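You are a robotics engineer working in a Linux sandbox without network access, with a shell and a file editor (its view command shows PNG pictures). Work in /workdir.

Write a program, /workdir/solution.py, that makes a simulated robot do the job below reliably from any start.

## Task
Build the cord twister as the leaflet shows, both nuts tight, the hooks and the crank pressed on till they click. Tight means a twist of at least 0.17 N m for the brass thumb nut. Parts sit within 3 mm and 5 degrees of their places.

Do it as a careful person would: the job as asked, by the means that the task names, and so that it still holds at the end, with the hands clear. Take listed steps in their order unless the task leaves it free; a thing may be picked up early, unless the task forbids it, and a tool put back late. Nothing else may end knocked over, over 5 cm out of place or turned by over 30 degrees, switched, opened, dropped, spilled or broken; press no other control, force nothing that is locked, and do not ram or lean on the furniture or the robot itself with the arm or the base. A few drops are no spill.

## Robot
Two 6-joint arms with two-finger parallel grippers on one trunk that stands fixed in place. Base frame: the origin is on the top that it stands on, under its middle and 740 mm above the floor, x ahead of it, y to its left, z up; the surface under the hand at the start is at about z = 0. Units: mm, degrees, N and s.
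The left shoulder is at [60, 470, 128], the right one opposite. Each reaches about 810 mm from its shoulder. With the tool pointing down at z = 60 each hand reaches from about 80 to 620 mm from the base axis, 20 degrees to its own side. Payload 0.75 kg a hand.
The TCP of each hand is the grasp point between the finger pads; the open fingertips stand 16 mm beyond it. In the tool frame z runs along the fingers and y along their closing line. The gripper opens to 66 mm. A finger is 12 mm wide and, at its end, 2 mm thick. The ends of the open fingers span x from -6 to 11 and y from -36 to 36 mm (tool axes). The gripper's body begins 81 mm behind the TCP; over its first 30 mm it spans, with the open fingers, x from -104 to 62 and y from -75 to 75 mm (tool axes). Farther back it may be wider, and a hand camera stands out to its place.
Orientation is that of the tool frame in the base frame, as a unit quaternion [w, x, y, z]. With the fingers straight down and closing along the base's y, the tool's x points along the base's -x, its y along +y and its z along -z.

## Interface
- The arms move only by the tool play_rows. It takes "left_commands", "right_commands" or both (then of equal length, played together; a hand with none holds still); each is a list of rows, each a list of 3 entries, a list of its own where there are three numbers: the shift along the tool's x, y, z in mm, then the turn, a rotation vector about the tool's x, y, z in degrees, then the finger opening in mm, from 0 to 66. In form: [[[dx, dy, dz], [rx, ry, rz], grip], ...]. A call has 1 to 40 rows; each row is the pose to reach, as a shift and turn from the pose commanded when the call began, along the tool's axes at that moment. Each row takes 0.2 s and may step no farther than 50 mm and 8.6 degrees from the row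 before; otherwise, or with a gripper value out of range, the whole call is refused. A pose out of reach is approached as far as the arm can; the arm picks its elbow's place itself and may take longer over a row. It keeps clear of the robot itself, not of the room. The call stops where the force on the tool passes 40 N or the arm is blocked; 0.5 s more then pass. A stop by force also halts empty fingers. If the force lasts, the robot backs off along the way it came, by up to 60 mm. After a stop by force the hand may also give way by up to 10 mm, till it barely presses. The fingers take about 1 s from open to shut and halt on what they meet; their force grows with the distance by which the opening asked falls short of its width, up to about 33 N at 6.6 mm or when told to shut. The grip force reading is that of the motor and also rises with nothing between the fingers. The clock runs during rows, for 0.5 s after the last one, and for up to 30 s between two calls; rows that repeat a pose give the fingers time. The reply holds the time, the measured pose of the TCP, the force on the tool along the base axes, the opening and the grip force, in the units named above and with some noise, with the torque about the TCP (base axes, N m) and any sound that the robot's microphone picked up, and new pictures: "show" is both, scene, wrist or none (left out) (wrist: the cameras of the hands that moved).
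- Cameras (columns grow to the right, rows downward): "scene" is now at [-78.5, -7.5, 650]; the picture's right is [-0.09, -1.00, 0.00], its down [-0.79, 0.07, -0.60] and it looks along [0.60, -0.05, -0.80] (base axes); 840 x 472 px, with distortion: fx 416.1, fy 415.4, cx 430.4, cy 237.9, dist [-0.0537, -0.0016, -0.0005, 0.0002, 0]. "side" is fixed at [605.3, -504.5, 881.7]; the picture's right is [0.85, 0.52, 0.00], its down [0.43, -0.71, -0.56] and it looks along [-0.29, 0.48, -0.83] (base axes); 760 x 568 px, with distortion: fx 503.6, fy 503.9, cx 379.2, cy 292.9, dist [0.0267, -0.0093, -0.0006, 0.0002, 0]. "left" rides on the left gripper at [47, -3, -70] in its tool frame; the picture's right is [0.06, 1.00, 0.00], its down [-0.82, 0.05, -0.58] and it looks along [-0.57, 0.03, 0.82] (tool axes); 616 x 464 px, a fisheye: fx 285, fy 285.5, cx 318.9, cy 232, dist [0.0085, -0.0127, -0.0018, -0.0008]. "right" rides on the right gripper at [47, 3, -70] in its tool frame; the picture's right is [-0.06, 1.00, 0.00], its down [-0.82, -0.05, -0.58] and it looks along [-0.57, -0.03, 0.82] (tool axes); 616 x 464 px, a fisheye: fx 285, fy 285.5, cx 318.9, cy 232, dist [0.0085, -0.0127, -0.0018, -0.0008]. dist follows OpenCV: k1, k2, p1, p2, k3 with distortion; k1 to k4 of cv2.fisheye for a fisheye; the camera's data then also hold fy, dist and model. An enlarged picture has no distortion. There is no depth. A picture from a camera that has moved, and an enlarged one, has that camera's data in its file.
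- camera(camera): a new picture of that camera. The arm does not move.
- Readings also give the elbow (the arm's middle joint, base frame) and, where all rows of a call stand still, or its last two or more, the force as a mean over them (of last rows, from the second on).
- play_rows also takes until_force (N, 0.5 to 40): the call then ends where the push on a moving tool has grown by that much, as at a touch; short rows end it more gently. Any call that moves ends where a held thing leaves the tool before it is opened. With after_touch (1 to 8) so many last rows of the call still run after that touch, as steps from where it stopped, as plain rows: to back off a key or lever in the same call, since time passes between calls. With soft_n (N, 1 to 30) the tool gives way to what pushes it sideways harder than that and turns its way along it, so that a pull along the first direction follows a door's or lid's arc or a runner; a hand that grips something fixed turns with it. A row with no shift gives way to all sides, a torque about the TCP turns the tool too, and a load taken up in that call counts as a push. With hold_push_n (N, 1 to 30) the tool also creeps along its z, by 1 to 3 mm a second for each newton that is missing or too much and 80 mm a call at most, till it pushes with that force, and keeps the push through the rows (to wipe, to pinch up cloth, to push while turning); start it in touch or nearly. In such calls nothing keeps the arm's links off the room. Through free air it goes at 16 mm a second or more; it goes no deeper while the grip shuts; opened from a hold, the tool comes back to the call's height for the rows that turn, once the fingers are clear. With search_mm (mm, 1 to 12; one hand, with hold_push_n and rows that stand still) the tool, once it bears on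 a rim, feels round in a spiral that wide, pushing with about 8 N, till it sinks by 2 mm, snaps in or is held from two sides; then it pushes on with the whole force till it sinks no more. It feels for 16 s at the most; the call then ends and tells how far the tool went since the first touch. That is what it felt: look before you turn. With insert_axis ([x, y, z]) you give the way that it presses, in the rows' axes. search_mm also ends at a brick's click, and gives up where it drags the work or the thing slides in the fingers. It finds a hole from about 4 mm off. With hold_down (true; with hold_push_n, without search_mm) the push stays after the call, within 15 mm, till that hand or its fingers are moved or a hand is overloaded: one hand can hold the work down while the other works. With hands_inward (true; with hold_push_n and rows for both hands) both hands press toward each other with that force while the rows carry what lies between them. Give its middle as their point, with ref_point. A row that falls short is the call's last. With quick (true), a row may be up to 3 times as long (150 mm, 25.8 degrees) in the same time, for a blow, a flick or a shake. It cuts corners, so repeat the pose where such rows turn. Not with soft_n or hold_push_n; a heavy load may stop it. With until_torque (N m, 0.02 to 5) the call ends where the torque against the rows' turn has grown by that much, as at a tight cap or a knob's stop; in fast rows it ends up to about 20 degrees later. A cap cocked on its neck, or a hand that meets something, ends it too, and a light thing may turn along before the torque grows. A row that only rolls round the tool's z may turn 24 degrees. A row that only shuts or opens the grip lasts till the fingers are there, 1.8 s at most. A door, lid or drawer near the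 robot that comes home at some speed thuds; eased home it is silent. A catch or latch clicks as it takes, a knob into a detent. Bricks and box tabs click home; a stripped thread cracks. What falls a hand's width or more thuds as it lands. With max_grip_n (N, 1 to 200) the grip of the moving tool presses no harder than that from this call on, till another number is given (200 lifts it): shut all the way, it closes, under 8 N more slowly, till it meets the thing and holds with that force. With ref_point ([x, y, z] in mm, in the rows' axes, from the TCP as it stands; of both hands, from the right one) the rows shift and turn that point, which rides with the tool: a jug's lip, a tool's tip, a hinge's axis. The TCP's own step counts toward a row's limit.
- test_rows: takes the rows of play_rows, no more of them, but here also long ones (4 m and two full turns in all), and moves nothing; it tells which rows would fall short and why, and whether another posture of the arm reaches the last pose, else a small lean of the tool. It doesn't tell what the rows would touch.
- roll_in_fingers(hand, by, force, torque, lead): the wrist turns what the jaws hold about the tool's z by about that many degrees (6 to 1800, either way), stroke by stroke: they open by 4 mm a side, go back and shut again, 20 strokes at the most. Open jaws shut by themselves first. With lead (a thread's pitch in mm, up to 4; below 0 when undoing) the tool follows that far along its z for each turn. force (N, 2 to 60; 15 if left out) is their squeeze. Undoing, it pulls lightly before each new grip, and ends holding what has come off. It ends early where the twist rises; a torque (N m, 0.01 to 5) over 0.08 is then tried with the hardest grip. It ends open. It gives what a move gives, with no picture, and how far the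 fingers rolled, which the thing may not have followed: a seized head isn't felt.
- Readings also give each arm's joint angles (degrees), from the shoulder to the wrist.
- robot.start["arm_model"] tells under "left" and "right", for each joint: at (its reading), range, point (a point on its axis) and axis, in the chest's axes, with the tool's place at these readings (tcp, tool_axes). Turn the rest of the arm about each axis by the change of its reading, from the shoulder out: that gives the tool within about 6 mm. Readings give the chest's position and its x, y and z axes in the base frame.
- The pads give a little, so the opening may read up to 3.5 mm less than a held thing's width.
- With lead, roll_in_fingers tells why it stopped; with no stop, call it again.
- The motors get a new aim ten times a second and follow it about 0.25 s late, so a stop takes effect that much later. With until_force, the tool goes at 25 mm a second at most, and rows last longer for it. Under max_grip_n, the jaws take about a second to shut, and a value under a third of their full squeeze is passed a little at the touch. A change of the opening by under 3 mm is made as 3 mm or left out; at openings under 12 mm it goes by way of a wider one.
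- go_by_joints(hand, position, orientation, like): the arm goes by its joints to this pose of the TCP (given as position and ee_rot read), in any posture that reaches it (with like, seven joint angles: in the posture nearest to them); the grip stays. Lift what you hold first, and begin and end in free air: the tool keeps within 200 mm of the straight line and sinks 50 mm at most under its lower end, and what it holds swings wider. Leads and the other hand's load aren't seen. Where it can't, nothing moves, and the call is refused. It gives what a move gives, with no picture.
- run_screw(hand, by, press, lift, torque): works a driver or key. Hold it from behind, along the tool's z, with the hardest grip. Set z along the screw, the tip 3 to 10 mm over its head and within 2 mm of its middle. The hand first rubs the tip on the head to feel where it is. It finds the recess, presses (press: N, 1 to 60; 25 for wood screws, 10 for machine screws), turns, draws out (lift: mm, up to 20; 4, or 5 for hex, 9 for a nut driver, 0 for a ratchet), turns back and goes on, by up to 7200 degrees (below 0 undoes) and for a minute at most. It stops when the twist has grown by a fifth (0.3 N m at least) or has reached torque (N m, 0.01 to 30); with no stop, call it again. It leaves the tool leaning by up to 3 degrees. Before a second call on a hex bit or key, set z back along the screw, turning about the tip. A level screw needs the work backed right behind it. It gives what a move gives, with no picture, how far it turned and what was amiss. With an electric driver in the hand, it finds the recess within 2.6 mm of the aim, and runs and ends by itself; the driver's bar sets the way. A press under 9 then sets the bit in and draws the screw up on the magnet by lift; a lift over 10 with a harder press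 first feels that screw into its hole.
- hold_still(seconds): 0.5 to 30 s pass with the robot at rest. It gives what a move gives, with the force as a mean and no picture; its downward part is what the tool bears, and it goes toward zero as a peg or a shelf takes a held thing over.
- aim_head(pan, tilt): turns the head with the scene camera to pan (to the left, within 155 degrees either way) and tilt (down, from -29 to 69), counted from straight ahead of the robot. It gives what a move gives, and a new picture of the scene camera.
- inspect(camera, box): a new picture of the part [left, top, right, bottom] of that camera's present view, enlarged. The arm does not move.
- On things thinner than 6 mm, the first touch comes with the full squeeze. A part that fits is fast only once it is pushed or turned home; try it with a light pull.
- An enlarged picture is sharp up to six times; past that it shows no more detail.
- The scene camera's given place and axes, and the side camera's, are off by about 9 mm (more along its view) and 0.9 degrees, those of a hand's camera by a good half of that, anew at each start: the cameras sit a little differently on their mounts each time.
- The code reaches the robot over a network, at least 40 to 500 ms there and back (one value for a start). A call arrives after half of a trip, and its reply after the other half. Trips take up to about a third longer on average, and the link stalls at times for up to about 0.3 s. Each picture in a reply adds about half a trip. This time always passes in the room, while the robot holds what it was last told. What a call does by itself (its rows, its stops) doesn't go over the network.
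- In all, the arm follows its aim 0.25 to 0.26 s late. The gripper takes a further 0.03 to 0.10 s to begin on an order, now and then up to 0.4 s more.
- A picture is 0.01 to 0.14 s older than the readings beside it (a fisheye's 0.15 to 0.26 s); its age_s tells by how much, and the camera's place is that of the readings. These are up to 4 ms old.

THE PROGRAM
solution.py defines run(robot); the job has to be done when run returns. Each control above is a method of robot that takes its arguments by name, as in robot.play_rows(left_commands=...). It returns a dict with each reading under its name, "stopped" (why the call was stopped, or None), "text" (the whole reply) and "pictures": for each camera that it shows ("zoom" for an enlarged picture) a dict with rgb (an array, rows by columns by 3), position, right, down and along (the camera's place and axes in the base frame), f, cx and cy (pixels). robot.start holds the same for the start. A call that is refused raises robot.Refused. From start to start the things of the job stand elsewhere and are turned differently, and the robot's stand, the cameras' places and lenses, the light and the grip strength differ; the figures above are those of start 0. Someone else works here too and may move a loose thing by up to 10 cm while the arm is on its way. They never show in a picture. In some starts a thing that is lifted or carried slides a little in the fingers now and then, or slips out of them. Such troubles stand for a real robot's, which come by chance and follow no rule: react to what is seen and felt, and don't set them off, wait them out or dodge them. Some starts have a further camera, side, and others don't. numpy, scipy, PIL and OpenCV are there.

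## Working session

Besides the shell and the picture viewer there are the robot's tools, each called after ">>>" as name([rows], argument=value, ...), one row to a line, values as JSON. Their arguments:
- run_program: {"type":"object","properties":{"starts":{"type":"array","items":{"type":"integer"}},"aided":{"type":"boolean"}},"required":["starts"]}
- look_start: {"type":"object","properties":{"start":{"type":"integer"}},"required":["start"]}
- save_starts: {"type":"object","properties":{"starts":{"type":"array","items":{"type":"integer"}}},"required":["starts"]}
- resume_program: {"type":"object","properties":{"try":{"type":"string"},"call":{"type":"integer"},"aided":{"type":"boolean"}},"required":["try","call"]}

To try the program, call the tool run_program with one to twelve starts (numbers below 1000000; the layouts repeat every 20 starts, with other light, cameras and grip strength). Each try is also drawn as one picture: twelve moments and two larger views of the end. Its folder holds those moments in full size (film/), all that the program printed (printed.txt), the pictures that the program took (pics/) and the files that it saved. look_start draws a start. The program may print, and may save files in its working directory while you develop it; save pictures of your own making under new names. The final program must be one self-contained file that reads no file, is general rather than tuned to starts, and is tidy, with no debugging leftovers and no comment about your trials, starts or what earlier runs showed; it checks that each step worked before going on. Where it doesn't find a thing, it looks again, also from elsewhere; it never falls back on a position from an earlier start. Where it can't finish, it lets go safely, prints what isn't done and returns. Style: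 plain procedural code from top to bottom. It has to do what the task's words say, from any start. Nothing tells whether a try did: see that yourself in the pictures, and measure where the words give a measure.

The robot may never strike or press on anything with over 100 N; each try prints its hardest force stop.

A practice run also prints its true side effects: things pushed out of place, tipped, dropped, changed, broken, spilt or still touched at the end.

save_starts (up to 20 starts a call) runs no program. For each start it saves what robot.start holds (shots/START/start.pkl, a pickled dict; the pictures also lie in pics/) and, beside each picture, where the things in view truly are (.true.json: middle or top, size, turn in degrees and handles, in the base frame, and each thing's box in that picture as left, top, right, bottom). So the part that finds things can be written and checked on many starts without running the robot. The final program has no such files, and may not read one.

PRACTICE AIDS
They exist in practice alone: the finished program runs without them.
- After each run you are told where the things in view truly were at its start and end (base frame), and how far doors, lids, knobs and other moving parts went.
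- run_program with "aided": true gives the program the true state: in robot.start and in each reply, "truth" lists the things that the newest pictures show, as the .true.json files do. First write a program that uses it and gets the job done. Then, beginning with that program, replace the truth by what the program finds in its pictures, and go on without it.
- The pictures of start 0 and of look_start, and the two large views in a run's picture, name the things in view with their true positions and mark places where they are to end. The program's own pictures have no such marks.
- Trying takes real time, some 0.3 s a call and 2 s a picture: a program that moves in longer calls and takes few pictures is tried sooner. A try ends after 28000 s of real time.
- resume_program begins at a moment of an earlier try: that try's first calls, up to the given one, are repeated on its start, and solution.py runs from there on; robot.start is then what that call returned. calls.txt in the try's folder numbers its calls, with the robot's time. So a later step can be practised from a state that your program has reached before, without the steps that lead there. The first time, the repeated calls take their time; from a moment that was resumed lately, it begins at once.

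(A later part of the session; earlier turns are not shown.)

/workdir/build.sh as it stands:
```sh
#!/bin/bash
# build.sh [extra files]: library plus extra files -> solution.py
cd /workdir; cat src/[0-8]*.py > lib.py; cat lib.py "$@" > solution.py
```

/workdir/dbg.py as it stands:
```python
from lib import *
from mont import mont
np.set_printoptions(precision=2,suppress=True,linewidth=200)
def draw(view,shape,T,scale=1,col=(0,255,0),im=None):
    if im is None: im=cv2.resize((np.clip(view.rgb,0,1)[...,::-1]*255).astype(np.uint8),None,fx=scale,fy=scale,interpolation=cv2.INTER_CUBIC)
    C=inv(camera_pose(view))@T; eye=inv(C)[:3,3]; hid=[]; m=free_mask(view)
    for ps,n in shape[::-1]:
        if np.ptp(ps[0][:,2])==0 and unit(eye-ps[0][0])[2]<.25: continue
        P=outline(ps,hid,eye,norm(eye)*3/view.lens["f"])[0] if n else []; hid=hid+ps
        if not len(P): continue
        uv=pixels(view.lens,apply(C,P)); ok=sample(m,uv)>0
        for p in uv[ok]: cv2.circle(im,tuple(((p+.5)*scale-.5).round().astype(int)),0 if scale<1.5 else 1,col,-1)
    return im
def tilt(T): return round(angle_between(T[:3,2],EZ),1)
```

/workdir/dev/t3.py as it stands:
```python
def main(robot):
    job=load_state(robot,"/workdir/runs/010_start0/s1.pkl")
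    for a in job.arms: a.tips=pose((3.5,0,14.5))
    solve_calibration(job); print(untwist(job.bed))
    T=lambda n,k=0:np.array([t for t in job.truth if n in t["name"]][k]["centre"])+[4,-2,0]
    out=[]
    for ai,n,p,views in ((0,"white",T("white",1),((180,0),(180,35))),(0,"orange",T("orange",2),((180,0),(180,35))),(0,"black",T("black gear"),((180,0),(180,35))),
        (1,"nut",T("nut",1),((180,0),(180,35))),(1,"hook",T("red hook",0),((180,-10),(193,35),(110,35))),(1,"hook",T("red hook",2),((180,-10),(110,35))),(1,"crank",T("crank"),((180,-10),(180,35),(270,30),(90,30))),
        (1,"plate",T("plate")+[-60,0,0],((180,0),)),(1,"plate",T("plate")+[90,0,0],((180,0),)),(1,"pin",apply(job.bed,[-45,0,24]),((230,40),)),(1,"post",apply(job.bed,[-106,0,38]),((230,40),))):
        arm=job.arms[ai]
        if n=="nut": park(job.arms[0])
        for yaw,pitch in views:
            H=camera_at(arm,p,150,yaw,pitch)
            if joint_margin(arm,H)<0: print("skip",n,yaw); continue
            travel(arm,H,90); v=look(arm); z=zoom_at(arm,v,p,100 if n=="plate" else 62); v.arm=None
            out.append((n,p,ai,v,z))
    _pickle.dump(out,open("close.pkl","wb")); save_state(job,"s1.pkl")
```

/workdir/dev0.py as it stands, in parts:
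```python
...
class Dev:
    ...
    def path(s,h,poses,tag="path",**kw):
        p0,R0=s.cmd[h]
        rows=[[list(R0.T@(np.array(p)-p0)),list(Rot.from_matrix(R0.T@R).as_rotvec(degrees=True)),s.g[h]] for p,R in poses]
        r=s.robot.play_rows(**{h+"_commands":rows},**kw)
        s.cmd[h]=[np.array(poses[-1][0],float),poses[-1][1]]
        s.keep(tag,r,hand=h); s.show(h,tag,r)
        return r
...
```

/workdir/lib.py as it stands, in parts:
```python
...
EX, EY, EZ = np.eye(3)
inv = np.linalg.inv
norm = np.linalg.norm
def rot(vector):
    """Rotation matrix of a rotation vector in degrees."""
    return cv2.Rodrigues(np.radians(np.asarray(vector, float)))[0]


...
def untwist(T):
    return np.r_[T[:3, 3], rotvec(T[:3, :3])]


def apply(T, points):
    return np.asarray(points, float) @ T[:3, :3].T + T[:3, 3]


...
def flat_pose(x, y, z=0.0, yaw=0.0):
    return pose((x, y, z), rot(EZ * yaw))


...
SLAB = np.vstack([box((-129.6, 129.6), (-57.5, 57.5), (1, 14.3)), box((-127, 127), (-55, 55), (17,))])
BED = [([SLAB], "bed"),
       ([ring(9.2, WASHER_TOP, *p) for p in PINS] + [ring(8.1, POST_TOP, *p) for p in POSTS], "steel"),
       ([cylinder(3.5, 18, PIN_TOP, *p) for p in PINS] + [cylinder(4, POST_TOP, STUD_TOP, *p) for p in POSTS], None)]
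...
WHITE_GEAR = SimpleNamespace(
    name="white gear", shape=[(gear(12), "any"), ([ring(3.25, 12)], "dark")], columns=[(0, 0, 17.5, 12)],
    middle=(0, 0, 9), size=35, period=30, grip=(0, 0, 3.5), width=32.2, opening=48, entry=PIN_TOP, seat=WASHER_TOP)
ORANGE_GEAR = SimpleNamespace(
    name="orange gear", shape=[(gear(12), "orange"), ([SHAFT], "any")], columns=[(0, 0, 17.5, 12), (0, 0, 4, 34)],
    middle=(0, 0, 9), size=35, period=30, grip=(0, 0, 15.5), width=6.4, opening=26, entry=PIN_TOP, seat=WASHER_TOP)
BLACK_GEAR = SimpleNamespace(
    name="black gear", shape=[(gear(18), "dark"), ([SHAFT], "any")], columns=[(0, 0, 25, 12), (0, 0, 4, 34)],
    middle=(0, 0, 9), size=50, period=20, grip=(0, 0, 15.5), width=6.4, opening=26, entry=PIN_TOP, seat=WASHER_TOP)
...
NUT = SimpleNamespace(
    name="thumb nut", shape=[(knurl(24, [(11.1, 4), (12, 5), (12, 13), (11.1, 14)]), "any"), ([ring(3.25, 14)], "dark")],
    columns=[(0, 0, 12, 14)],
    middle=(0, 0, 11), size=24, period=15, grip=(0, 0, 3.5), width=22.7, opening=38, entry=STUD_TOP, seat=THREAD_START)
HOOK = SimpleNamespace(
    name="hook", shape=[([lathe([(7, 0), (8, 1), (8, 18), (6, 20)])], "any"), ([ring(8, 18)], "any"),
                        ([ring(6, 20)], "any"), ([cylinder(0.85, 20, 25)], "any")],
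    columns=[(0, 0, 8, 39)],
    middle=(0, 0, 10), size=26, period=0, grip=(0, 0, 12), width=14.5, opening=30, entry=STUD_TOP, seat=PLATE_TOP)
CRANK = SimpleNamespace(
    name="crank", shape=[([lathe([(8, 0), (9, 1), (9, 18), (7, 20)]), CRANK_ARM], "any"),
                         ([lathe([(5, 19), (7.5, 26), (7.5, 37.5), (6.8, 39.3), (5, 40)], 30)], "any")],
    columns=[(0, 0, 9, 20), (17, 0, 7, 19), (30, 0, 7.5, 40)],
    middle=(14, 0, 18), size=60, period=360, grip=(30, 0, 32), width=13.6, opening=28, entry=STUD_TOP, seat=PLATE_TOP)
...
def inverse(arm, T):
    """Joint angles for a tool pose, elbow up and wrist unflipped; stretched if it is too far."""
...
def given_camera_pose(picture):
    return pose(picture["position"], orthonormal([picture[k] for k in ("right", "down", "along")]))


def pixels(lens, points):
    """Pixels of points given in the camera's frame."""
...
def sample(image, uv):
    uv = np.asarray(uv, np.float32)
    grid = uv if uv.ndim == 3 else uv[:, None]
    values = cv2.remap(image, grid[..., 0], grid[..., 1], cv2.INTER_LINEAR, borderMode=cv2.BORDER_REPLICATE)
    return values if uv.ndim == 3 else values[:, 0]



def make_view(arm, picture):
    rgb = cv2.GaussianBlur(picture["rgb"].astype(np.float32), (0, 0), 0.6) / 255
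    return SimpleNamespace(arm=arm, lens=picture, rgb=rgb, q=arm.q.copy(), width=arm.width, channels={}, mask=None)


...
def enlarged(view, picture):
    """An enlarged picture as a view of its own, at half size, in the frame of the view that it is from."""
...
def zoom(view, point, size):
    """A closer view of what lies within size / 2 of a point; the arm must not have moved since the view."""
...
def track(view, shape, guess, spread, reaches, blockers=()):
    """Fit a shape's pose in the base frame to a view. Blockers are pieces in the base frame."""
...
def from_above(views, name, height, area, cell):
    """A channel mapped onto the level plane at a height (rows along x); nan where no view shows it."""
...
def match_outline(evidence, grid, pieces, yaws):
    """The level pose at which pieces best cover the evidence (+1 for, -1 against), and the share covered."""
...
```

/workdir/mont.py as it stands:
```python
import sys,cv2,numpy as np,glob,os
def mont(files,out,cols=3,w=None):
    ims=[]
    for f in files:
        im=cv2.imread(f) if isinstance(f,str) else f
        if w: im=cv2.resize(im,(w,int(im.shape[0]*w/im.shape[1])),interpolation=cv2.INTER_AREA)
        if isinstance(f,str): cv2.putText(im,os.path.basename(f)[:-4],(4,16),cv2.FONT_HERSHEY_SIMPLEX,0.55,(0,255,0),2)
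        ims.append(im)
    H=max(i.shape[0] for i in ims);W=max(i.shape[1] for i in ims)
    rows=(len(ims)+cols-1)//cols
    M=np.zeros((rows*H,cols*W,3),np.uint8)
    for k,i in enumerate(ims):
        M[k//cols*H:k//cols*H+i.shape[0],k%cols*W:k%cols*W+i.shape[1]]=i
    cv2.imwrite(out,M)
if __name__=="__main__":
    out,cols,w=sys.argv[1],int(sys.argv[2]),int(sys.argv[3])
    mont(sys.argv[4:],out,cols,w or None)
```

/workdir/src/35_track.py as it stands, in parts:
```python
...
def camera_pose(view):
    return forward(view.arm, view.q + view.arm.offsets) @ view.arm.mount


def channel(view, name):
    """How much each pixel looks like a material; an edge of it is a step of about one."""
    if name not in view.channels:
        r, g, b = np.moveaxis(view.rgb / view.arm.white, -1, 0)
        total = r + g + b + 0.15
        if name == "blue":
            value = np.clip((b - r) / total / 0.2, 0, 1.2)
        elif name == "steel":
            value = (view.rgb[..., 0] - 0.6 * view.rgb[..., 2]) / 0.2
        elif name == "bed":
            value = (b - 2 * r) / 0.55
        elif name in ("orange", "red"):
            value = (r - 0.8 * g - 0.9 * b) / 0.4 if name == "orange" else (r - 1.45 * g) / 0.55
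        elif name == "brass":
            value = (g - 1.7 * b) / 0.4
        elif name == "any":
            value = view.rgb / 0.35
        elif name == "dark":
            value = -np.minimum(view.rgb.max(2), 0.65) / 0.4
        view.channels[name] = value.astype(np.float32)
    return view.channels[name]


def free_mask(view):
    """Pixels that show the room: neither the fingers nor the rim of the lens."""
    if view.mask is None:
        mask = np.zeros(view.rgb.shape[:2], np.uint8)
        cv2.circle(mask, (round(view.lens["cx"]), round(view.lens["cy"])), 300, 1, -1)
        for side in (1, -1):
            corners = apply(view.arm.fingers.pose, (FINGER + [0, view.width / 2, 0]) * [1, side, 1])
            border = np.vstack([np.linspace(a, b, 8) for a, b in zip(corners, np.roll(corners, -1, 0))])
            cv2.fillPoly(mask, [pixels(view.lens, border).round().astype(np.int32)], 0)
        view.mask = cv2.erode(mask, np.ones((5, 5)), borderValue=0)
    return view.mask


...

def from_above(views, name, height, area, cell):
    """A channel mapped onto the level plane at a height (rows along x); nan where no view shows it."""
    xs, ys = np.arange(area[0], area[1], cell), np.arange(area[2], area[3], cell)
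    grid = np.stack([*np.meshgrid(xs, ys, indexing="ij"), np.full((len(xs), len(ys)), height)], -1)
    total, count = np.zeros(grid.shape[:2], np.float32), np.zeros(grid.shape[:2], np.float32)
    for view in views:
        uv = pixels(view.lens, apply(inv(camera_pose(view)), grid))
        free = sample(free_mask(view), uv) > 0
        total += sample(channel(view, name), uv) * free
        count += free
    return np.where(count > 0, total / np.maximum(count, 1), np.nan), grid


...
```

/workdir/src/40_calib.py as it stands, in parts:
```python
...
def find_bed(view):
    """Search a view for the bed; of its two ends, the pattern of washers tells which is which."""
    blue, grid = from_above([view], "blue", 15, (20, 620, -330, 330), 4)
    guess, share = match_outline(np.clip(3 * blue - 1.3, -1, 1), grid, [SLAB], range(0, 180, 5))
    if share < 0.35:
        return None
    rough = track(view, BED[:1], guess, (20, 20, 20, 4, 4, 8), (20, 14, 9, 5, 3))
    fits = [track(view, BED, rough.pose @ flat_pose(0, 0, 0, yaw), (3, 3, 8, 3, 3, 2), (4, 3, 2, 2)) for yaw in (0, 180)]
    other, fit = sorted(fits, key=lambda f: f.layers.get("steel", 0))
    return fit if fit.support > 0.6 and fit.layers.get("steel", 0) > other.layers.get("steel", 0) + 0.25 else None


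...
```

```bash
cd /workdir
cat > tmp/data.py <<'E'
from dbg import *
import pickle,json,glob,os
def rundir(k): return f'runs/020_start1' if k==1 else f'runs/021_start{k}' if k<=10 else f'runs/022_start{k}'
def load(k):
    job=pickle.load(open(rundir(k)+'/s1.pkl','rb')); A={a.side:a for a in job.arms}; out=[]
    for d in pickle.load(open(rundir(k)+'/data.pkl','rb')):
        a=A[d['side']]; a.q=d['q']; a.width=d['width']; v=make_view(a,d['pic']); v.tag=d['tag']; v.truth=d['truth']; v.name=d.get('name'); v.centre=d.get('centre')
        v.zoom=enlarged(v,d['zoom']) if d.get('zoom') else None; out.append(v)
    return job,out
def calviews(k):
    job=pickle.load(open(rundir(k)+'/s1.pkl','rb')); A={a.side:a for a in job.arms}; out=[]
    for f in sorted(glob.glob(rundir(k)+'/pics/*.png')):
        n=os.path.basename(f)[:-4]
        if n[4:] not in A or n[:3]=='000': continue
        a=A[n[4:]]; p=json.load(open(f[:-4]+'.json')); p['rgb']=cv2.imread(f)[...,::-1]
        a.q=inverse(a,given_camera_pose(p)@inv(a.given_mount)); a.width=66
        v=make_view(a,p); v.name=n; out.append(v)
    return job,out[:18]
E
cat > tmp/a.py <<'E'
from tmp.data import *
for k in (18,2):
  job,V=calviews(k); ims=[]; print([a.white for a in job.arms])
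  for view in V:
    blue, grid = from_above([view], "blue", 15, (20, 620, -330, 330), 4)
    guess, share = match_outline(np.clip(3 * blue - 1.3, -1, 1), grid, [SLAB], range(0, 180, 5))
    rough = track(view, BED[:1], guess, (20, 20, 20, 4, 4, 8), (20, 14, 9, 5, 3))
    fits = [track(view, BED, rough.pose @ flat_pose(0, 0, 0, yaw), (3, 3, 8, 3, 3, 2), (4, 3, 2, 2)) for yaw in (0, 180)]
    print(view.name,round(share,2),untwist(guess)[[0,1,5]],round(rough.support,2),[[round(float(f.layers.get(x,0)),2) for x in('bed','steel')] for f in fits])
    ims.append(draw(view,BED,fits[0].pose))
  if k==18: mont(ims[:12],'tmp/m.png',4,400)
E
./py tmp/a.py
```

```text
[array([1.11, 0.99, 0.9 ], dtype=float32), array([1.05, 1.  , 0.95], dtype=float32)]
010_left 0.26 [256.  26.  15.] 1.0 [[1.0, 1.0], [1.0, 0.36]]
014_left 0.54 [260.  30.  10.] 1.0 [[1.0, 0.98], [1.0, 0.28]]
018_left 0.28 [260.  26.  10.] 0.97 [[1.0, 0.99], [0.99, 0.4]]
026_right 0.23 [260.  34.  15.] 0.99 [[1.0, 1.0], [1.0, 0.34]]
029_right 0.17 [256.  26.  15.] 0.99 [[1.0, 0.94], [0.98, 0.07]]
033_right 0.39 [260.  34.  10.] 0.98 [[0.99, 0.79], [0.99, 0.13]]
041_left 0.47 [260.  30.  10.] 0.97 [[0.99, 0.98], [0.99, 0.35]]
046_left 0.5 [260.  30.  10.] 0.99 [[1.0, 0.98], [1.0, 0.35]]
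051_left 0.48 [256.  26.  15.] 0.96 [[0.99, 0.95], [1.0, 0.3]]
055_left 0.7 [260.  30.  10.] 0.96 [[0.99, 0.69], [0.98, 0.14]]
060_left 0.34 [260.  30.  15.] 0.99 [[1.0, 0.99], [0.99, 0.33]]
066_left 0.45 [260.  30.  10.] 0.99 [[0.99, 0.99], [0.99, 0.29]]
074_right 0.37 [260.  38.  10.] 1.0 [[1.0, 1.0], [0.99, 0.34]]
079_right 0.48 [260.  26.  15.] 0.98 [[0.99, 0.94], [0.96, 0.31]]
084_right 0.35 [256.  30.  10.] 0.96 [[0.79, 0.97], [0.9, 0.18]]
089_right 0.6 [260.  26.  10.] 0.92 [[0.81, 0.87], [0.87, 0.13]]
094_right 0.42 [260.  30.  10.] 0.96 [[0.99, 0.99], [0.98, 0.31]]
100_right 0.33 [260.  30.  15.] 0.99 [[0.99, 0.99], [0.99, 0.34]]
[array([1.06, 0.98, 0.96], dtype=float32), array([1.04, 0.99, 0.97], dtype=float32)]
009_left 0.54 [276.  26.  75.] 1.0 [[1.0, 0.33], [1.0, 1.0]]
012_left 0.56 [276.  26.  75.] 1.0 [[0.99, 0.25], [1.0, 1.0]]
017_left 0.41 [276.  26.  75.] 1.0 [[0.99, 0.41], [1.0, 1.0]]
025_right 0.34 [276.  22.  75.] 1.0 [[0.99, 0.3], [0.99, 1.0]]
028_right 0.13 [276.  26.  75.] 0.99 [[0.99, 0.06], [0.99, 1.0]]
032_right 0.46 [276.  26.  75.] 1.0 [[1.0, 0.18], [1.0, 0.93]]
040_left 0.52 [276.  26.  75.] 0.99 [[0.99, 0.37], [0.99, 1.0]]
045_left 0.58 [276.  26.  75.] 0.97 [[1.0, 0.32], [0.99, 0.94]]
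050_left 0.64 [276.  26.  75.] 0.97 [[0.98, 0.27], [1.0, 0.97]]
055_left 0.75 [276.  26.  75.] 0.92 [[0.96, 0.15], [0.86, 0.85]]
060_left 0.57 [276.  26.  75.] 0.98 [[0.99, 0.34], [0.98, 0.99]]
066_left 0.39 [276.  26.  75.] 1.0 [[0.99, 0.37], [1.0, 1.0]]
074_right 0.35 [280.  34.  75.] 0.98 [[0.99, 0.37], [1.0, 1.0]]
079_right 0.66 [276.  26.  75.] 0.96 [[0.97, 0.31], [0.99, 0.98]]
084_right 0.39 [276.  26.  75.] 0.96 [[0.98, 0.31], [0.99, 0.99]]
089_right 0.58 [276.  26.  75.] 0.97 [[0.98, 0.36], [0.99, 0.93]]
094_right 0.34 [276.  26.  75.] 0.99 [[0.98, 0.34], [0.99, 1.0]]
099_right 0.48 [276.  26.  75.] 0.99 [[0.99, 0.33], [0.99, 1.0]]
```

View /workdir/tmp/m.png

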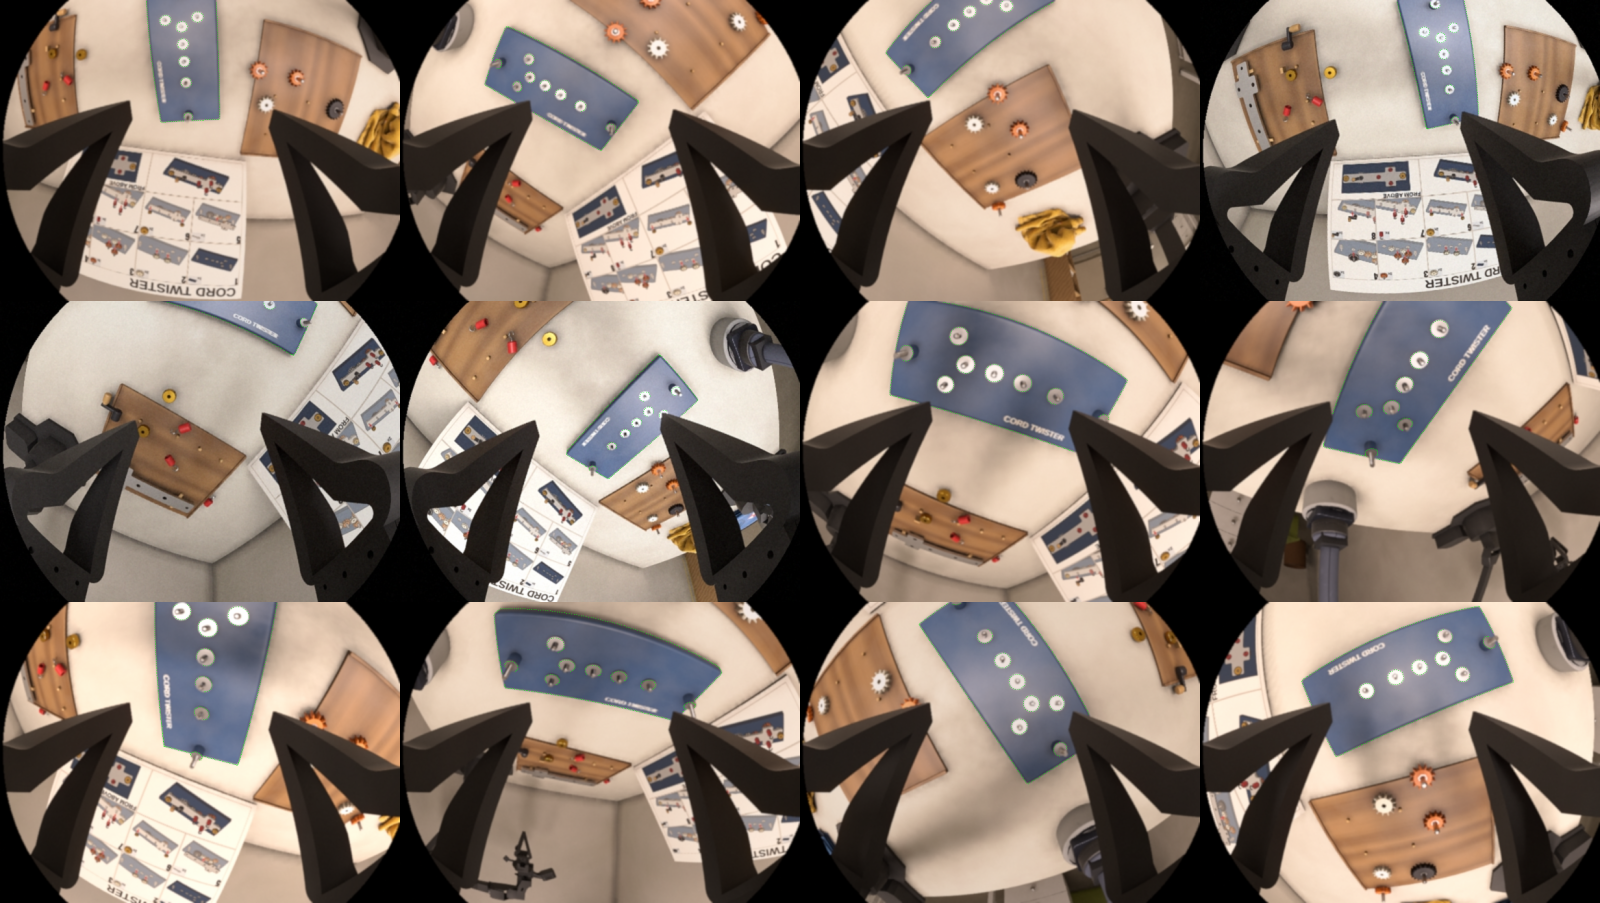

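```bash
cd /workdir && python3 - <<'E'
def sub(f,a,b):
    s=open(f).read(); assert a in s,(f,a); open(f,'w').write(s.replace(a,b))
sub('src/40_calib.py','np.clip(3 * blue - 1.3, -1, 1)','np.clip(4 * blue - 1.2, -1, 1)')
sub('src/40_calib.py','if share < 0.35:','if share < 0.2:')
sub('src/40_calib.py','return fit if fit.support > 0.6 and fit.layers','return fit if fit.support > 0.6 and fit.count > 150 and fit.layers')
E
cat > tmp/ed.py <<'E'
def sub(f,a,b):
    s=open(f).read(); assert s.count(a)==1,(f,a,s.count(a)); open(f,'w').write(s.replace(a,b))
E
./build.sh dev/log.py dev/t11.py
cat > tmp/a.py <<'E'
from tmp.data import *
ims=[]
for k in (3,9,19):
  job,V=load(k)
  ims+=[(v.rgb[...,::-1]*255).astype(np.uint8) for v in V if v.tag=='survey']
mont(ims[:16],'tmp/m.png',4,480)
E
./py tmp/a.py
```

```text
(no output)
```

View /workdir/tmp/m.png

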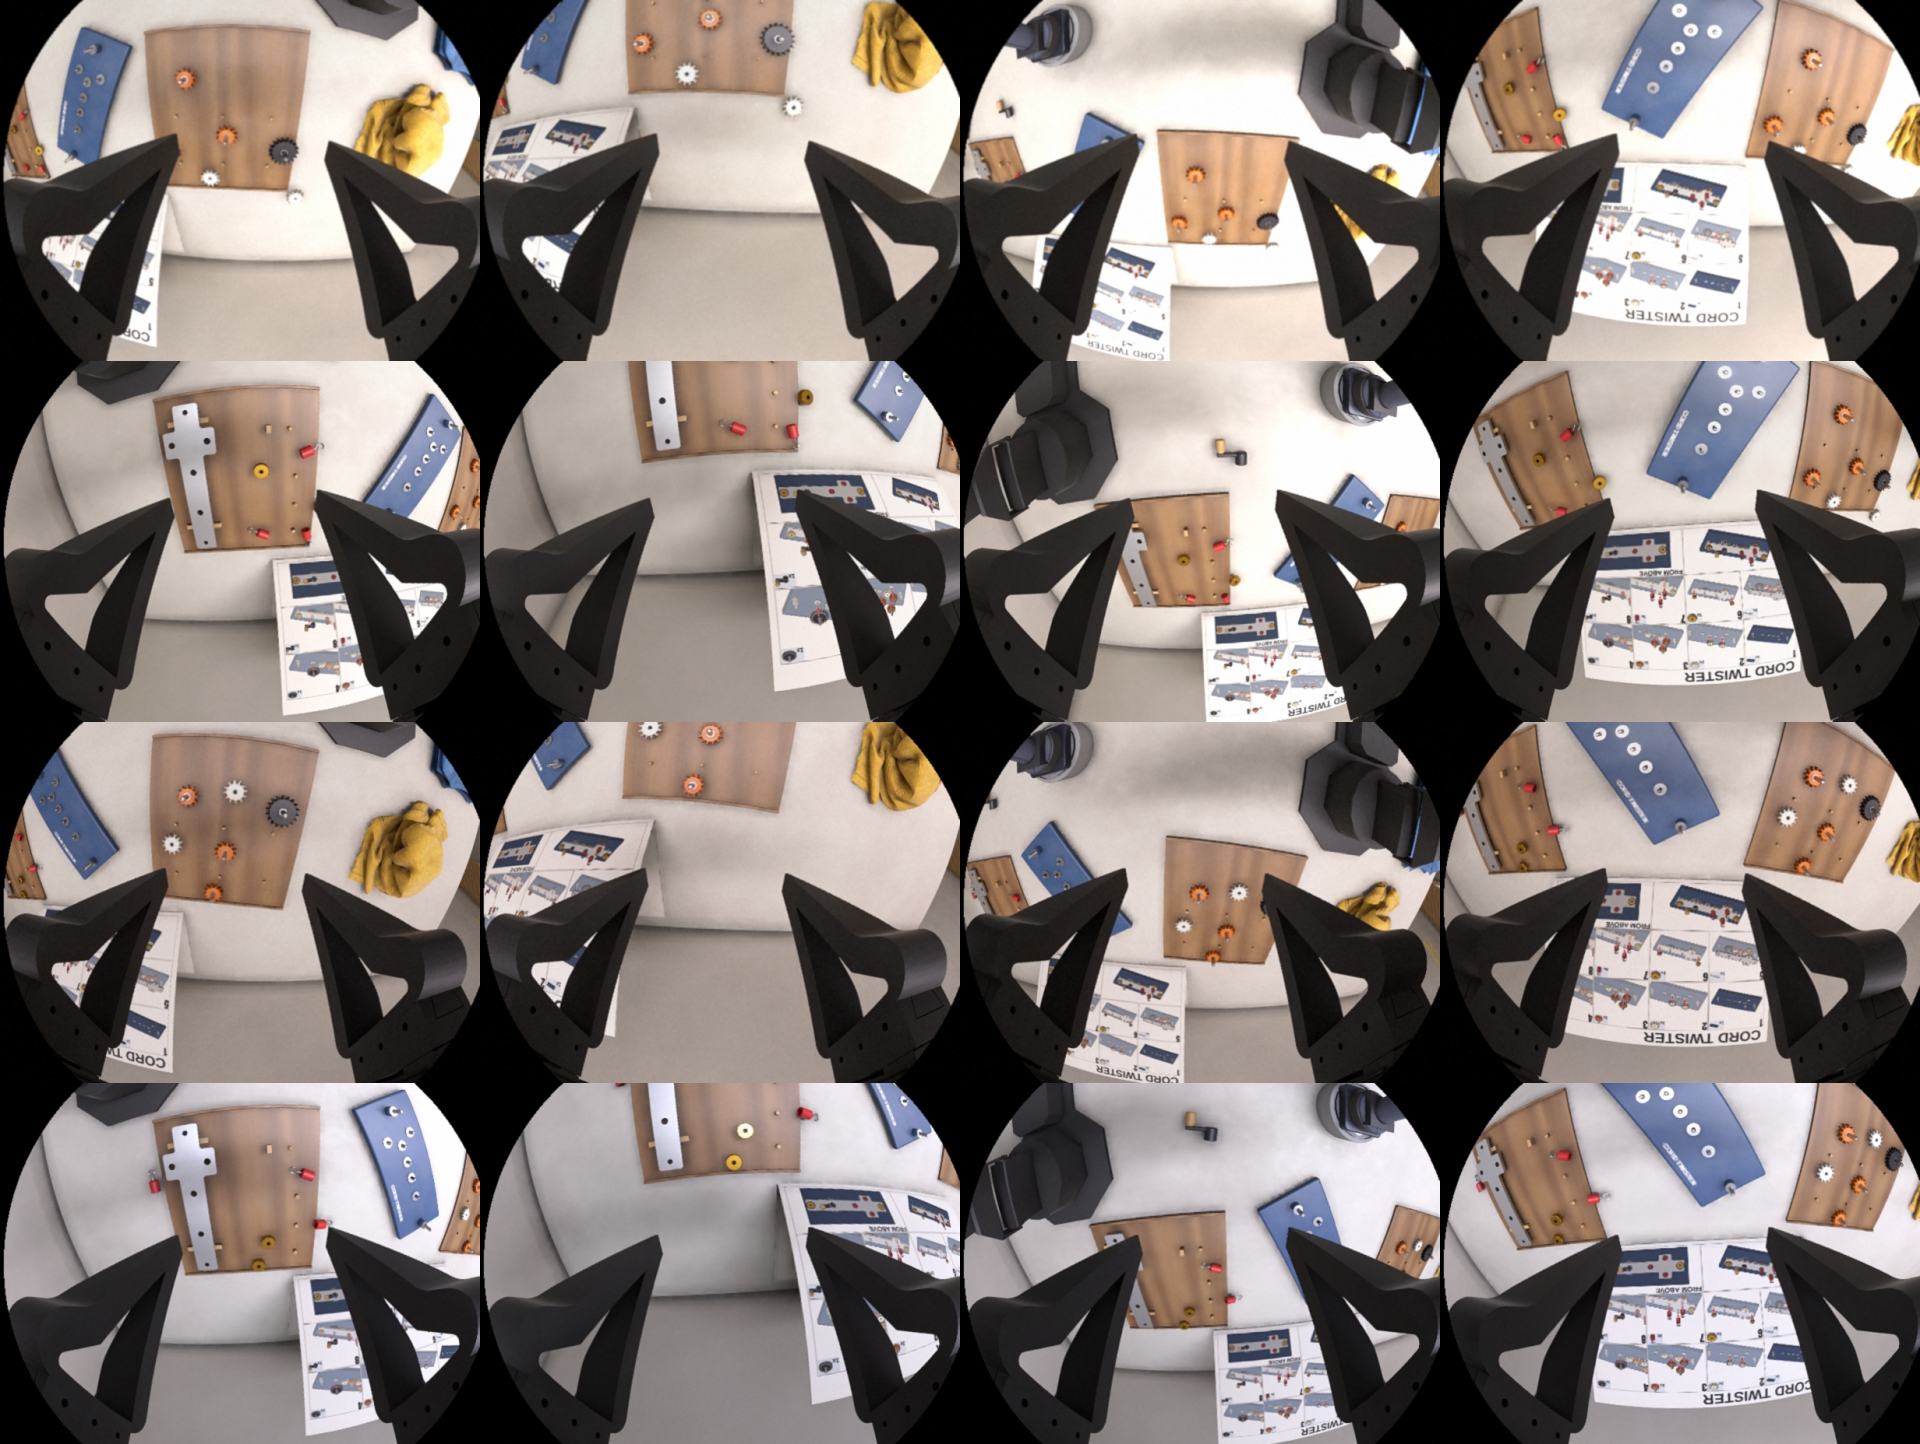

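```bash
cd /workdir && cat > tmp/a.py <<'E'
from tmp.data import *
ims={}
for k in range(20):
  job,V=load(k)
  for v in V:
    if v.zoom is not None:
      im=cv2.resize((v.zoom.rgb[...,::-1]*255).astype(np.uint8),(160,160),interpolation=cv2.INTER_AREA); cv2.putText(im,str(k),(2,14),0,.5,(0,200,0),1)
      ims.setdefault(v.name,[]).append(im)
print({k:len(v) for k,v in ims.items()},V[-1].zoom.rgb.shape if V[-1].zoom else 0)
mont(ims['red hook']+ims['black crank']+ims['brass thumb nut'],'tmp/m.png',12)
E
./py tmp/a.py
```

```text
{'plain white gear': 40, 'orange hook gear': 60, 'large black gear': 20, 'brass thumb nut': 40, 'red hook': 60, 'black crank': 20} (308, 308, 3)
```

View /workdir/tmp/m.png

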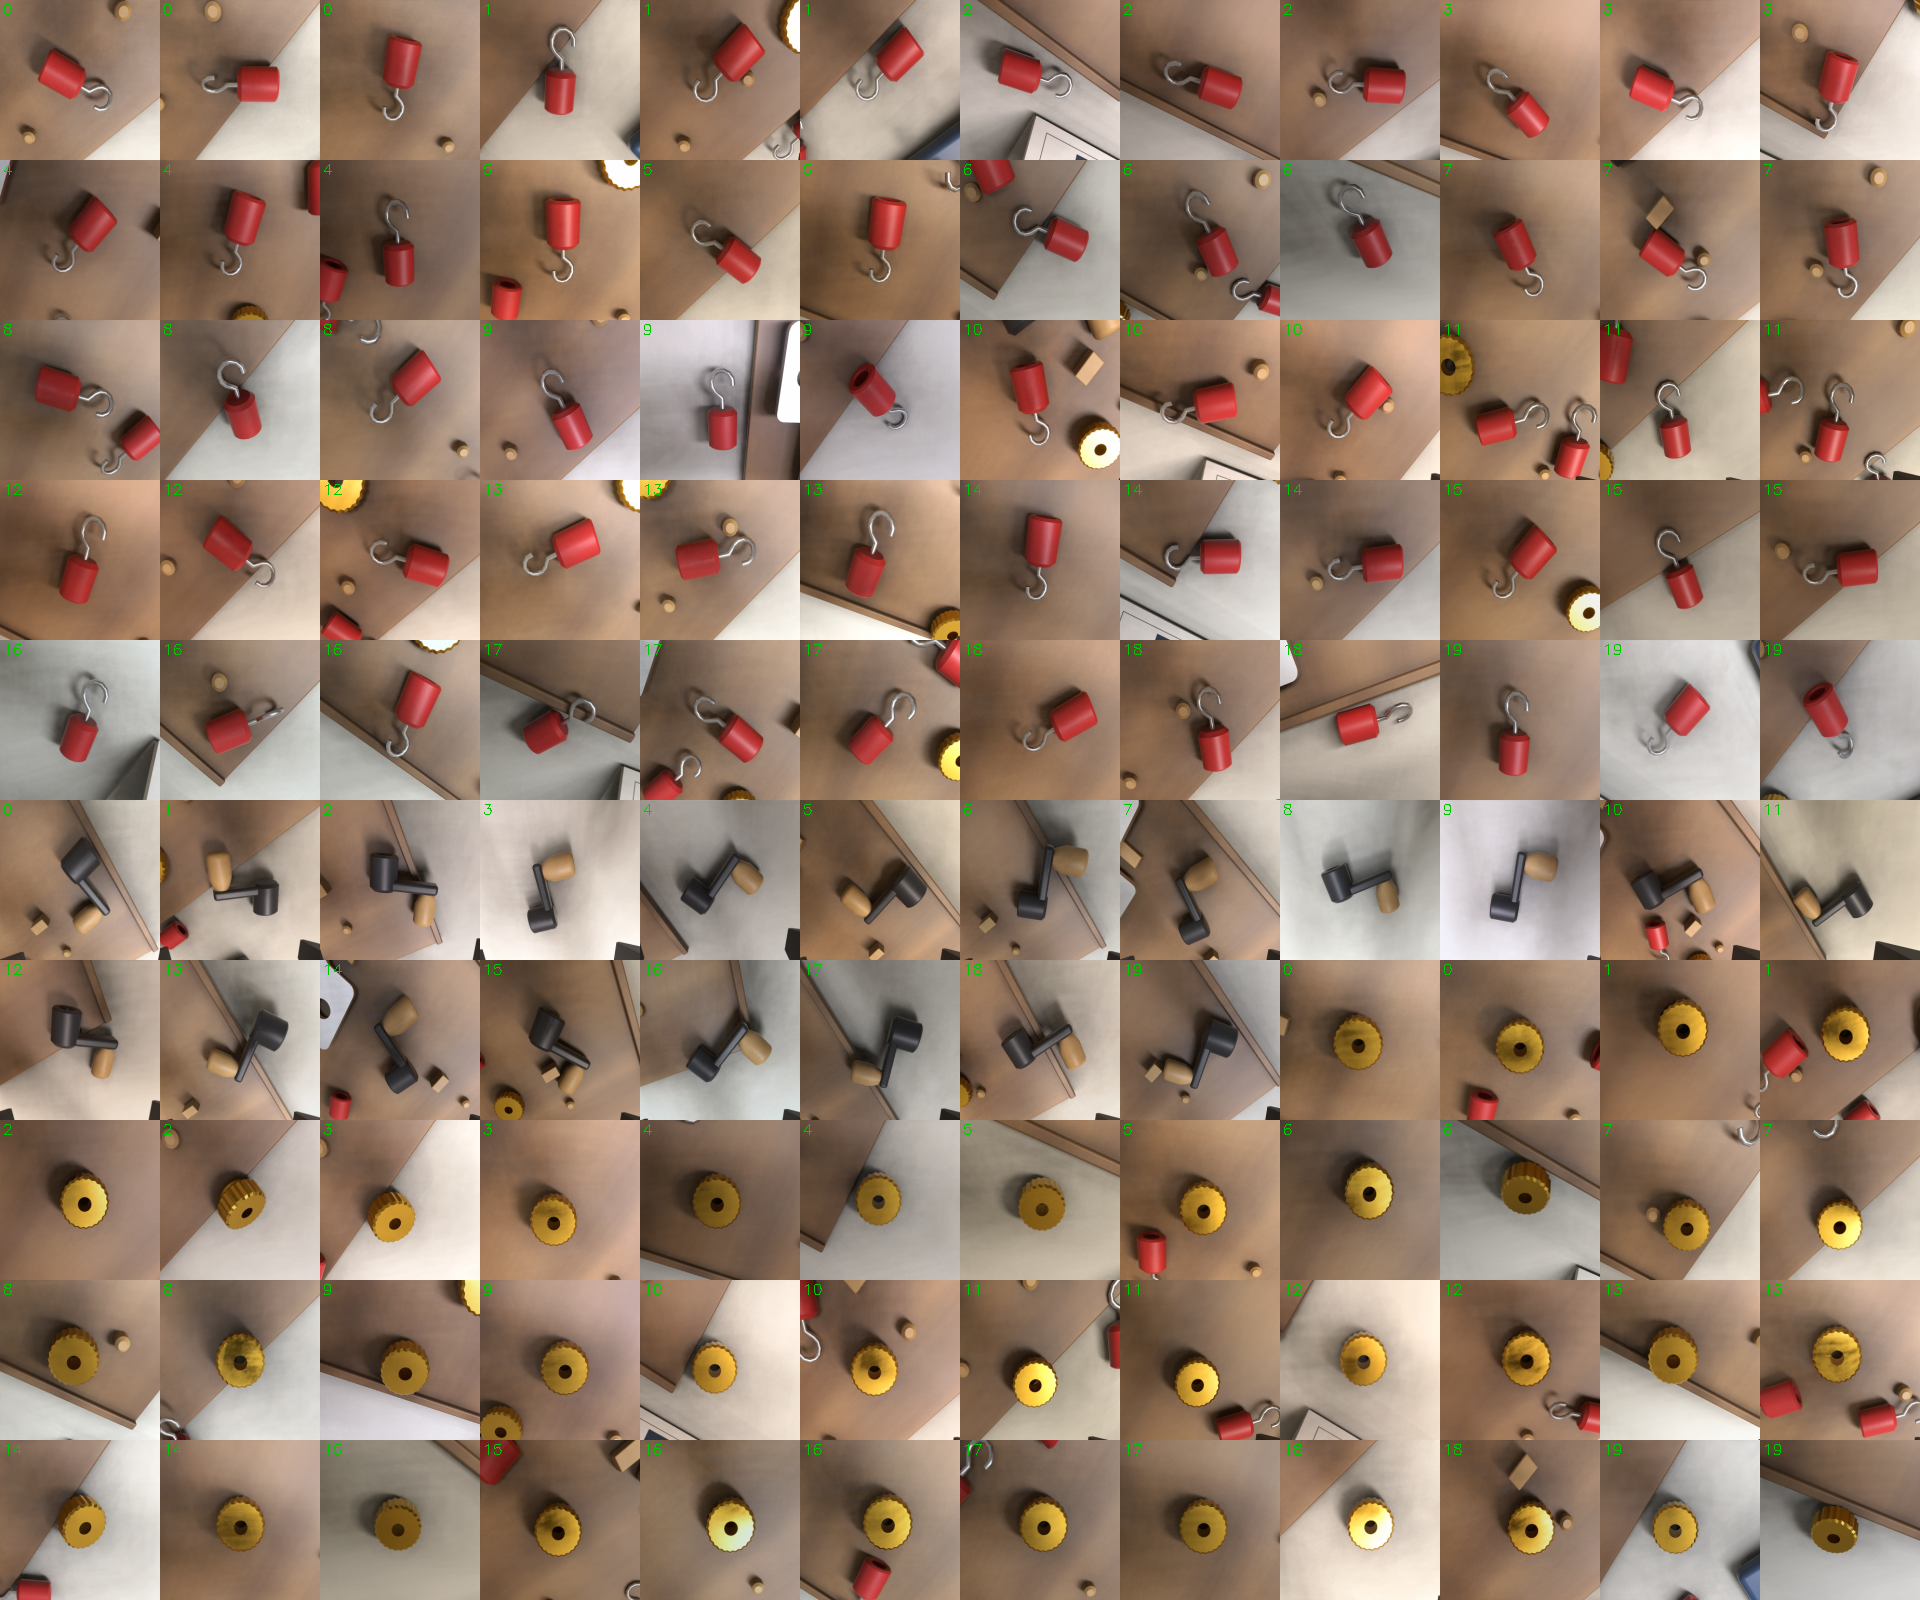

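```bash
cd /workdir && python3 - <<'E'
exec(open('tmp/ed.py').read())
s=open('src/35_track.py').read()
i=s.index('def channel(view'); j=s.index('def free_mask')
s=s[:i]+'''def ramp(value, none, full):
    return np.clip((value - none) / (full - none), 0, 1)


def channel(view, name):
    """How much each pixel looks like a material; an edge of it is a step of about one."""
    if name not in view.channels:
        r, g, b = np.moveaxis(view.rgb / view.arm.white, -1, 0)
        warm, yellow = np.log((r + 0.03) / (g + 0.03)), np.log((g + 0.03) / (b + 0.03))
        formula = {
            "any": lambda: view.rgb / 0.35,
            "dark": lambda: -np.minimum(view.rgb.max(2), 0.65) / 0.4,
            "bed": lambda: (b - 2 * r) / 0.55,
            "steel": lambda: (view.rgb[..., 0] - 0.6 * view.rgb[..., 2]) / 0.2,
            "orange": lambda: (r - 0.8 * g - 0.9 * b) / 0.4,
            "blue paint": lambda: ramp((b - r) / (r + g + b + 0.15), 0.01, 0.11),
            "orange paint": lambda: ramp(warm, 0.3, 0.48) * ramp(yellow, 0.1, 0.3),
            "red paint": lambda: ramp(warm, 0.6, 0.9) * ramp(yellow, 0.4, 0.2),
            "white paint": lambda: ramp(warm + yellow, 0.4, 0.2) * ramp(g, 0.4, 0.55),
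            "black paint": lambda: ramp(warm + yellow, 0.45, 0.25) * ramp(g, 0.55, 0.35),
            "brass": lambda: ramp(yellow - 1.2 * warm, 0.25, 0.5) * ramp(warm, -0.3, -0.15)}
        view.channels[name] = formula[name]().astype(np.float32)
    return view.channels[name]


'''+s[j:]
i=s.index('def from_above')
s=s[:i].rstrip()+'\n'
open('src/35_track.py','w').write(s)
E
cat > src/37_maps.py <<'E'


# ---------------------------------------------------------------- the table seen from above

def level_grid(low, high, height, cell):
    """Points of a level rectangle; rows run along x."""
    xs, ys = np.meshgrid(np.arange(low[0], high[0], cell), np.arange(low[1], high[1], cell), indexing="ij")
    return np.stack([xs, ys, np.full(xs.shape, height)], -1)


def from_above(view, name, grid):
    """A channel at the points of a grid, and how sharply the view shows each of them (0: not at all)."""
    camera = camera_pose(view)
    local = apply(inv(camera), grid)
    uv = pixels(view.lens, local)
    sharpness = (sample(free_mask(view), uv) > 0) * (camera[2, 3] / norm(local, axis=-1)) ** 3 * 300 / camera[2, 3]
    return sample(channel(view, name), uv), sharpness


def correlate(image, kernel):
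    return cv2.filter2D(image.astype(np.float32), -1, kernel.astype(np.float32), borderType=cv2.BORDER_CONSTANT)


def annulus(inner, outer, cell):
    """A kernel that takes the mean over a ring, and the angles of its cells."""
    x, y = np.meshgrid(*[np.arange(-(outer // cell) - 1, outer // cell + 2) * cell] * 2, indexing="ij")
    inside = ramp(np.hypot(x, y), outer + cell / 2, outer - cell / 2) * ramp(np.hypot(x, y), inner - cell / 2, inner + cell / 2)
    return inside / inside.sum(), np.arctan2(y, x)


def likeness(view, kind, grid):
    """How much each point of a grid looks like the middle of a round part, and the weight of that."""
    cell = grid[1, 0, 0] - grid[0, 0, 0]
    paint, sharpness = from_above(view, kind.paint, grid)
    disc, rim = annulus(-1, kind.spot, cell)[0], annulus(kind.spot + 6, kind.spot + 12, cell)[0]
    score = correlate(paint, disc)
    if kind.teeth:
        colours = from_above(view, "any", grid)[0]
        band, angles = annulus(1.25 * kind.teeth - 2.2, 1.25 * kind.teeth + 2, cell)
        waves = sum(correlate(colours, band * wave(kind.teeth * angles)) ** 2 for wave in (np.cos, np.sin)).sum(2)
        variance = (correlate(colours ** 2, band) - correlate(colours, band) ** 2).sum(2)
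        score = ramp(score, 0.1, 0.5) * np.sqrt(4 * waves / (np.abs(variance) + 0.01))
    else:
        score -= 2 * correlate(paint, rim)
    return score, sharpness * (correlate(sharpness > 0, annulus(-1, kind.spot + 3, cell)[0]) > 0.97)


def match_area(evidence, grid, pieces, yaws):
    """The level pose at which pieces best cover the evidence (+1 for, -1 against), and the share covered."""
    cell = grid[1, 0, 0] - grid[0, 0, 0]
    half = int(max(norm(p[:, :2], axis=1).max() for p in pieces) / cell) + 4
    best = (-np.inf, None)
    for yaw in yaws:
        inside = np.zeros((2 * half + 1, 2 * half + 1), np.uint8)
        for piece in pieces:
            corners = (piece @ rot(EZ * yaw).T)[:, 1::-1] / cell + half
            cv2.fillConvexPoly(inside, cv2.convexHull(corners.round().astype(np.int32)), 1)
        kernel = 2.0 * inside - cv2.dilate(inside, np.ones((7, 7)))
        score = correlate(evidence, kernel) / np.abs(kernel).sum()
        where = np.unravel_index(score.argmax(), score.shape)
        if score[where] > best[0]:
            best = (score[where], flat_pose(*grid[where][:2], 0, yaw))
    return best[1], best[0]
E
python3 - <<'E'
exec(open('/workdir/tmp/ed.py').read())
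f='/workdir/src/40_calib.py'
sub(f,'''    blue, grid = from_above([view], "blue", 15, (20, 620, -330, 330), 4)
    guess, share = match_outline(np.clip(4 * blue - 1.2, -1, 1), grid, [SLAB], range(0, 180, 5))
''','''    grid = level_grid((20, -330), (620, 330), 15, 4)
    blue, sharpness = from_above(view, "blue paint", grid)
    guess, share = match_area((2 * blue - 1) * (sharpness > 0), grid, [SLAB], range(0, 180, 5))
''')
E
./build.sh dev/log.py dev/t11.py
cat > tmp/a.py <<'E'
from tmp.data import *
import time
K={'white gear':(WHITE_GEAR,'white paint',12,12,16),'orange hook':(ORANGE_GEAR,'orange paint',12,12,16),'black gear':(BLACK_GEAR,'black paint',19,18,16),'nut':(NUT,'brass',11,0,15),'red hook':(HOOK,'red paint',9,0,12),'crank':(CRANK,'black paint',10,0,12)}
for k in range(20):
  job,V=load(k); s=f'{k:2d} '
  for n,(kind,kind.paint,kind.spot,kind.teeth,h) in K.items():
    side='left' if kind.teeth else 'right'; S=[v for v in V if v.tag=='survey' and v.arm.side==side]
    g=level_grid((0,-100 if side=='left' else -600),(600,600 if side=='left' else 100),h,1.5)
    L=[likeness(v,kind,g) for v in S]; sc=sum(a*w**2 for a,w in L)/(sum(w**2 for a,w in L)+.05)
    T={tuple(t['centre']) for v in S for t in v.truth if n in t['name']}; T=np.array(list(T))[:,:2]
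    good=[];bad=[]
    for _ in range(len(T)+2):
      i=np.unravel_index(sc.argmax(),sc.shape); p=g[i][:2]; d=norm(T-p,axis=1).min()
      (good if d<28 else bad).append((round(float(sc[i]),2),p.astype(int).tolist())); sc[norm(g[...,:2]-p,axis=2)<25]=-1
    s+=f'| {len(good)}/{len(T)} {min(good)[0] if good else 0:.2f} {max(bad)[0]:.2f} '+(str(max(bad)[1]) if not good or max(bad)[0]>.7*min(good)[0] else '')
  print(s)
E
time ./py tmp/a.py
```

```text
Traceback (most recent call last):
  File "/workdir/tmp/a.py", line 15, in <module>
    s+=f'| {len(good)}/{len(T)} {min(good)[0] if good else 0:.2f} {max(bad)[0]:.2f} '+(str(max(bad)[1]) if not good or max(bad)[0]>.7*min(good)[0] else '')
                                                                   ~~~^^^^^
ValueError: max() iterable argument is empty

real	0m1.575s
user	0m1.625s
sys	0m0.143s
```

```bash
cd /workdir && sed -i 's/good=\[\];bad=\[\]/good=[];bad=[(0,0)];T0=T/; s/(good if d<28 else bad).append((round(float(sc\[i\]),2),p.astype(int).tolist())); /\n      if d<28: good.append((round(float(sc[i]),2),)); T0=T0[norm(T0-p,axis=1)>d] if 0 else T0\n      elif norm(T-p,axis=1).min()>45: bad.append((round(float(sc[i]),2),p.astype(int).tolist()))\n      /; s/axis=2)<25/axis=2)<max(28,2.2*kind.spot) ] = -1; sc[norm(g[...,:2]-p,axis=2)<1/' tmp/a.py && time ./py tmp/a.py
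```

```text
Traceback (most recent call last):
  File "/workdir/tmp/a.py", line 18, in <module>
    s+=f'| {len(good)}/{len(T)} {min(good)[0] if good else 0:.2f} {max(bad)[0]:.2f} '+(str(max(bad)[1]) if not good or max(bad)[0]>.7*min(good)[0] else '')
                                                                   ~~~^^^^^
TypeError: '>' not supported between instances of 'list' and 'int'

real	0m2.672s
user	0m2.723s
sys	0m0.168s
```

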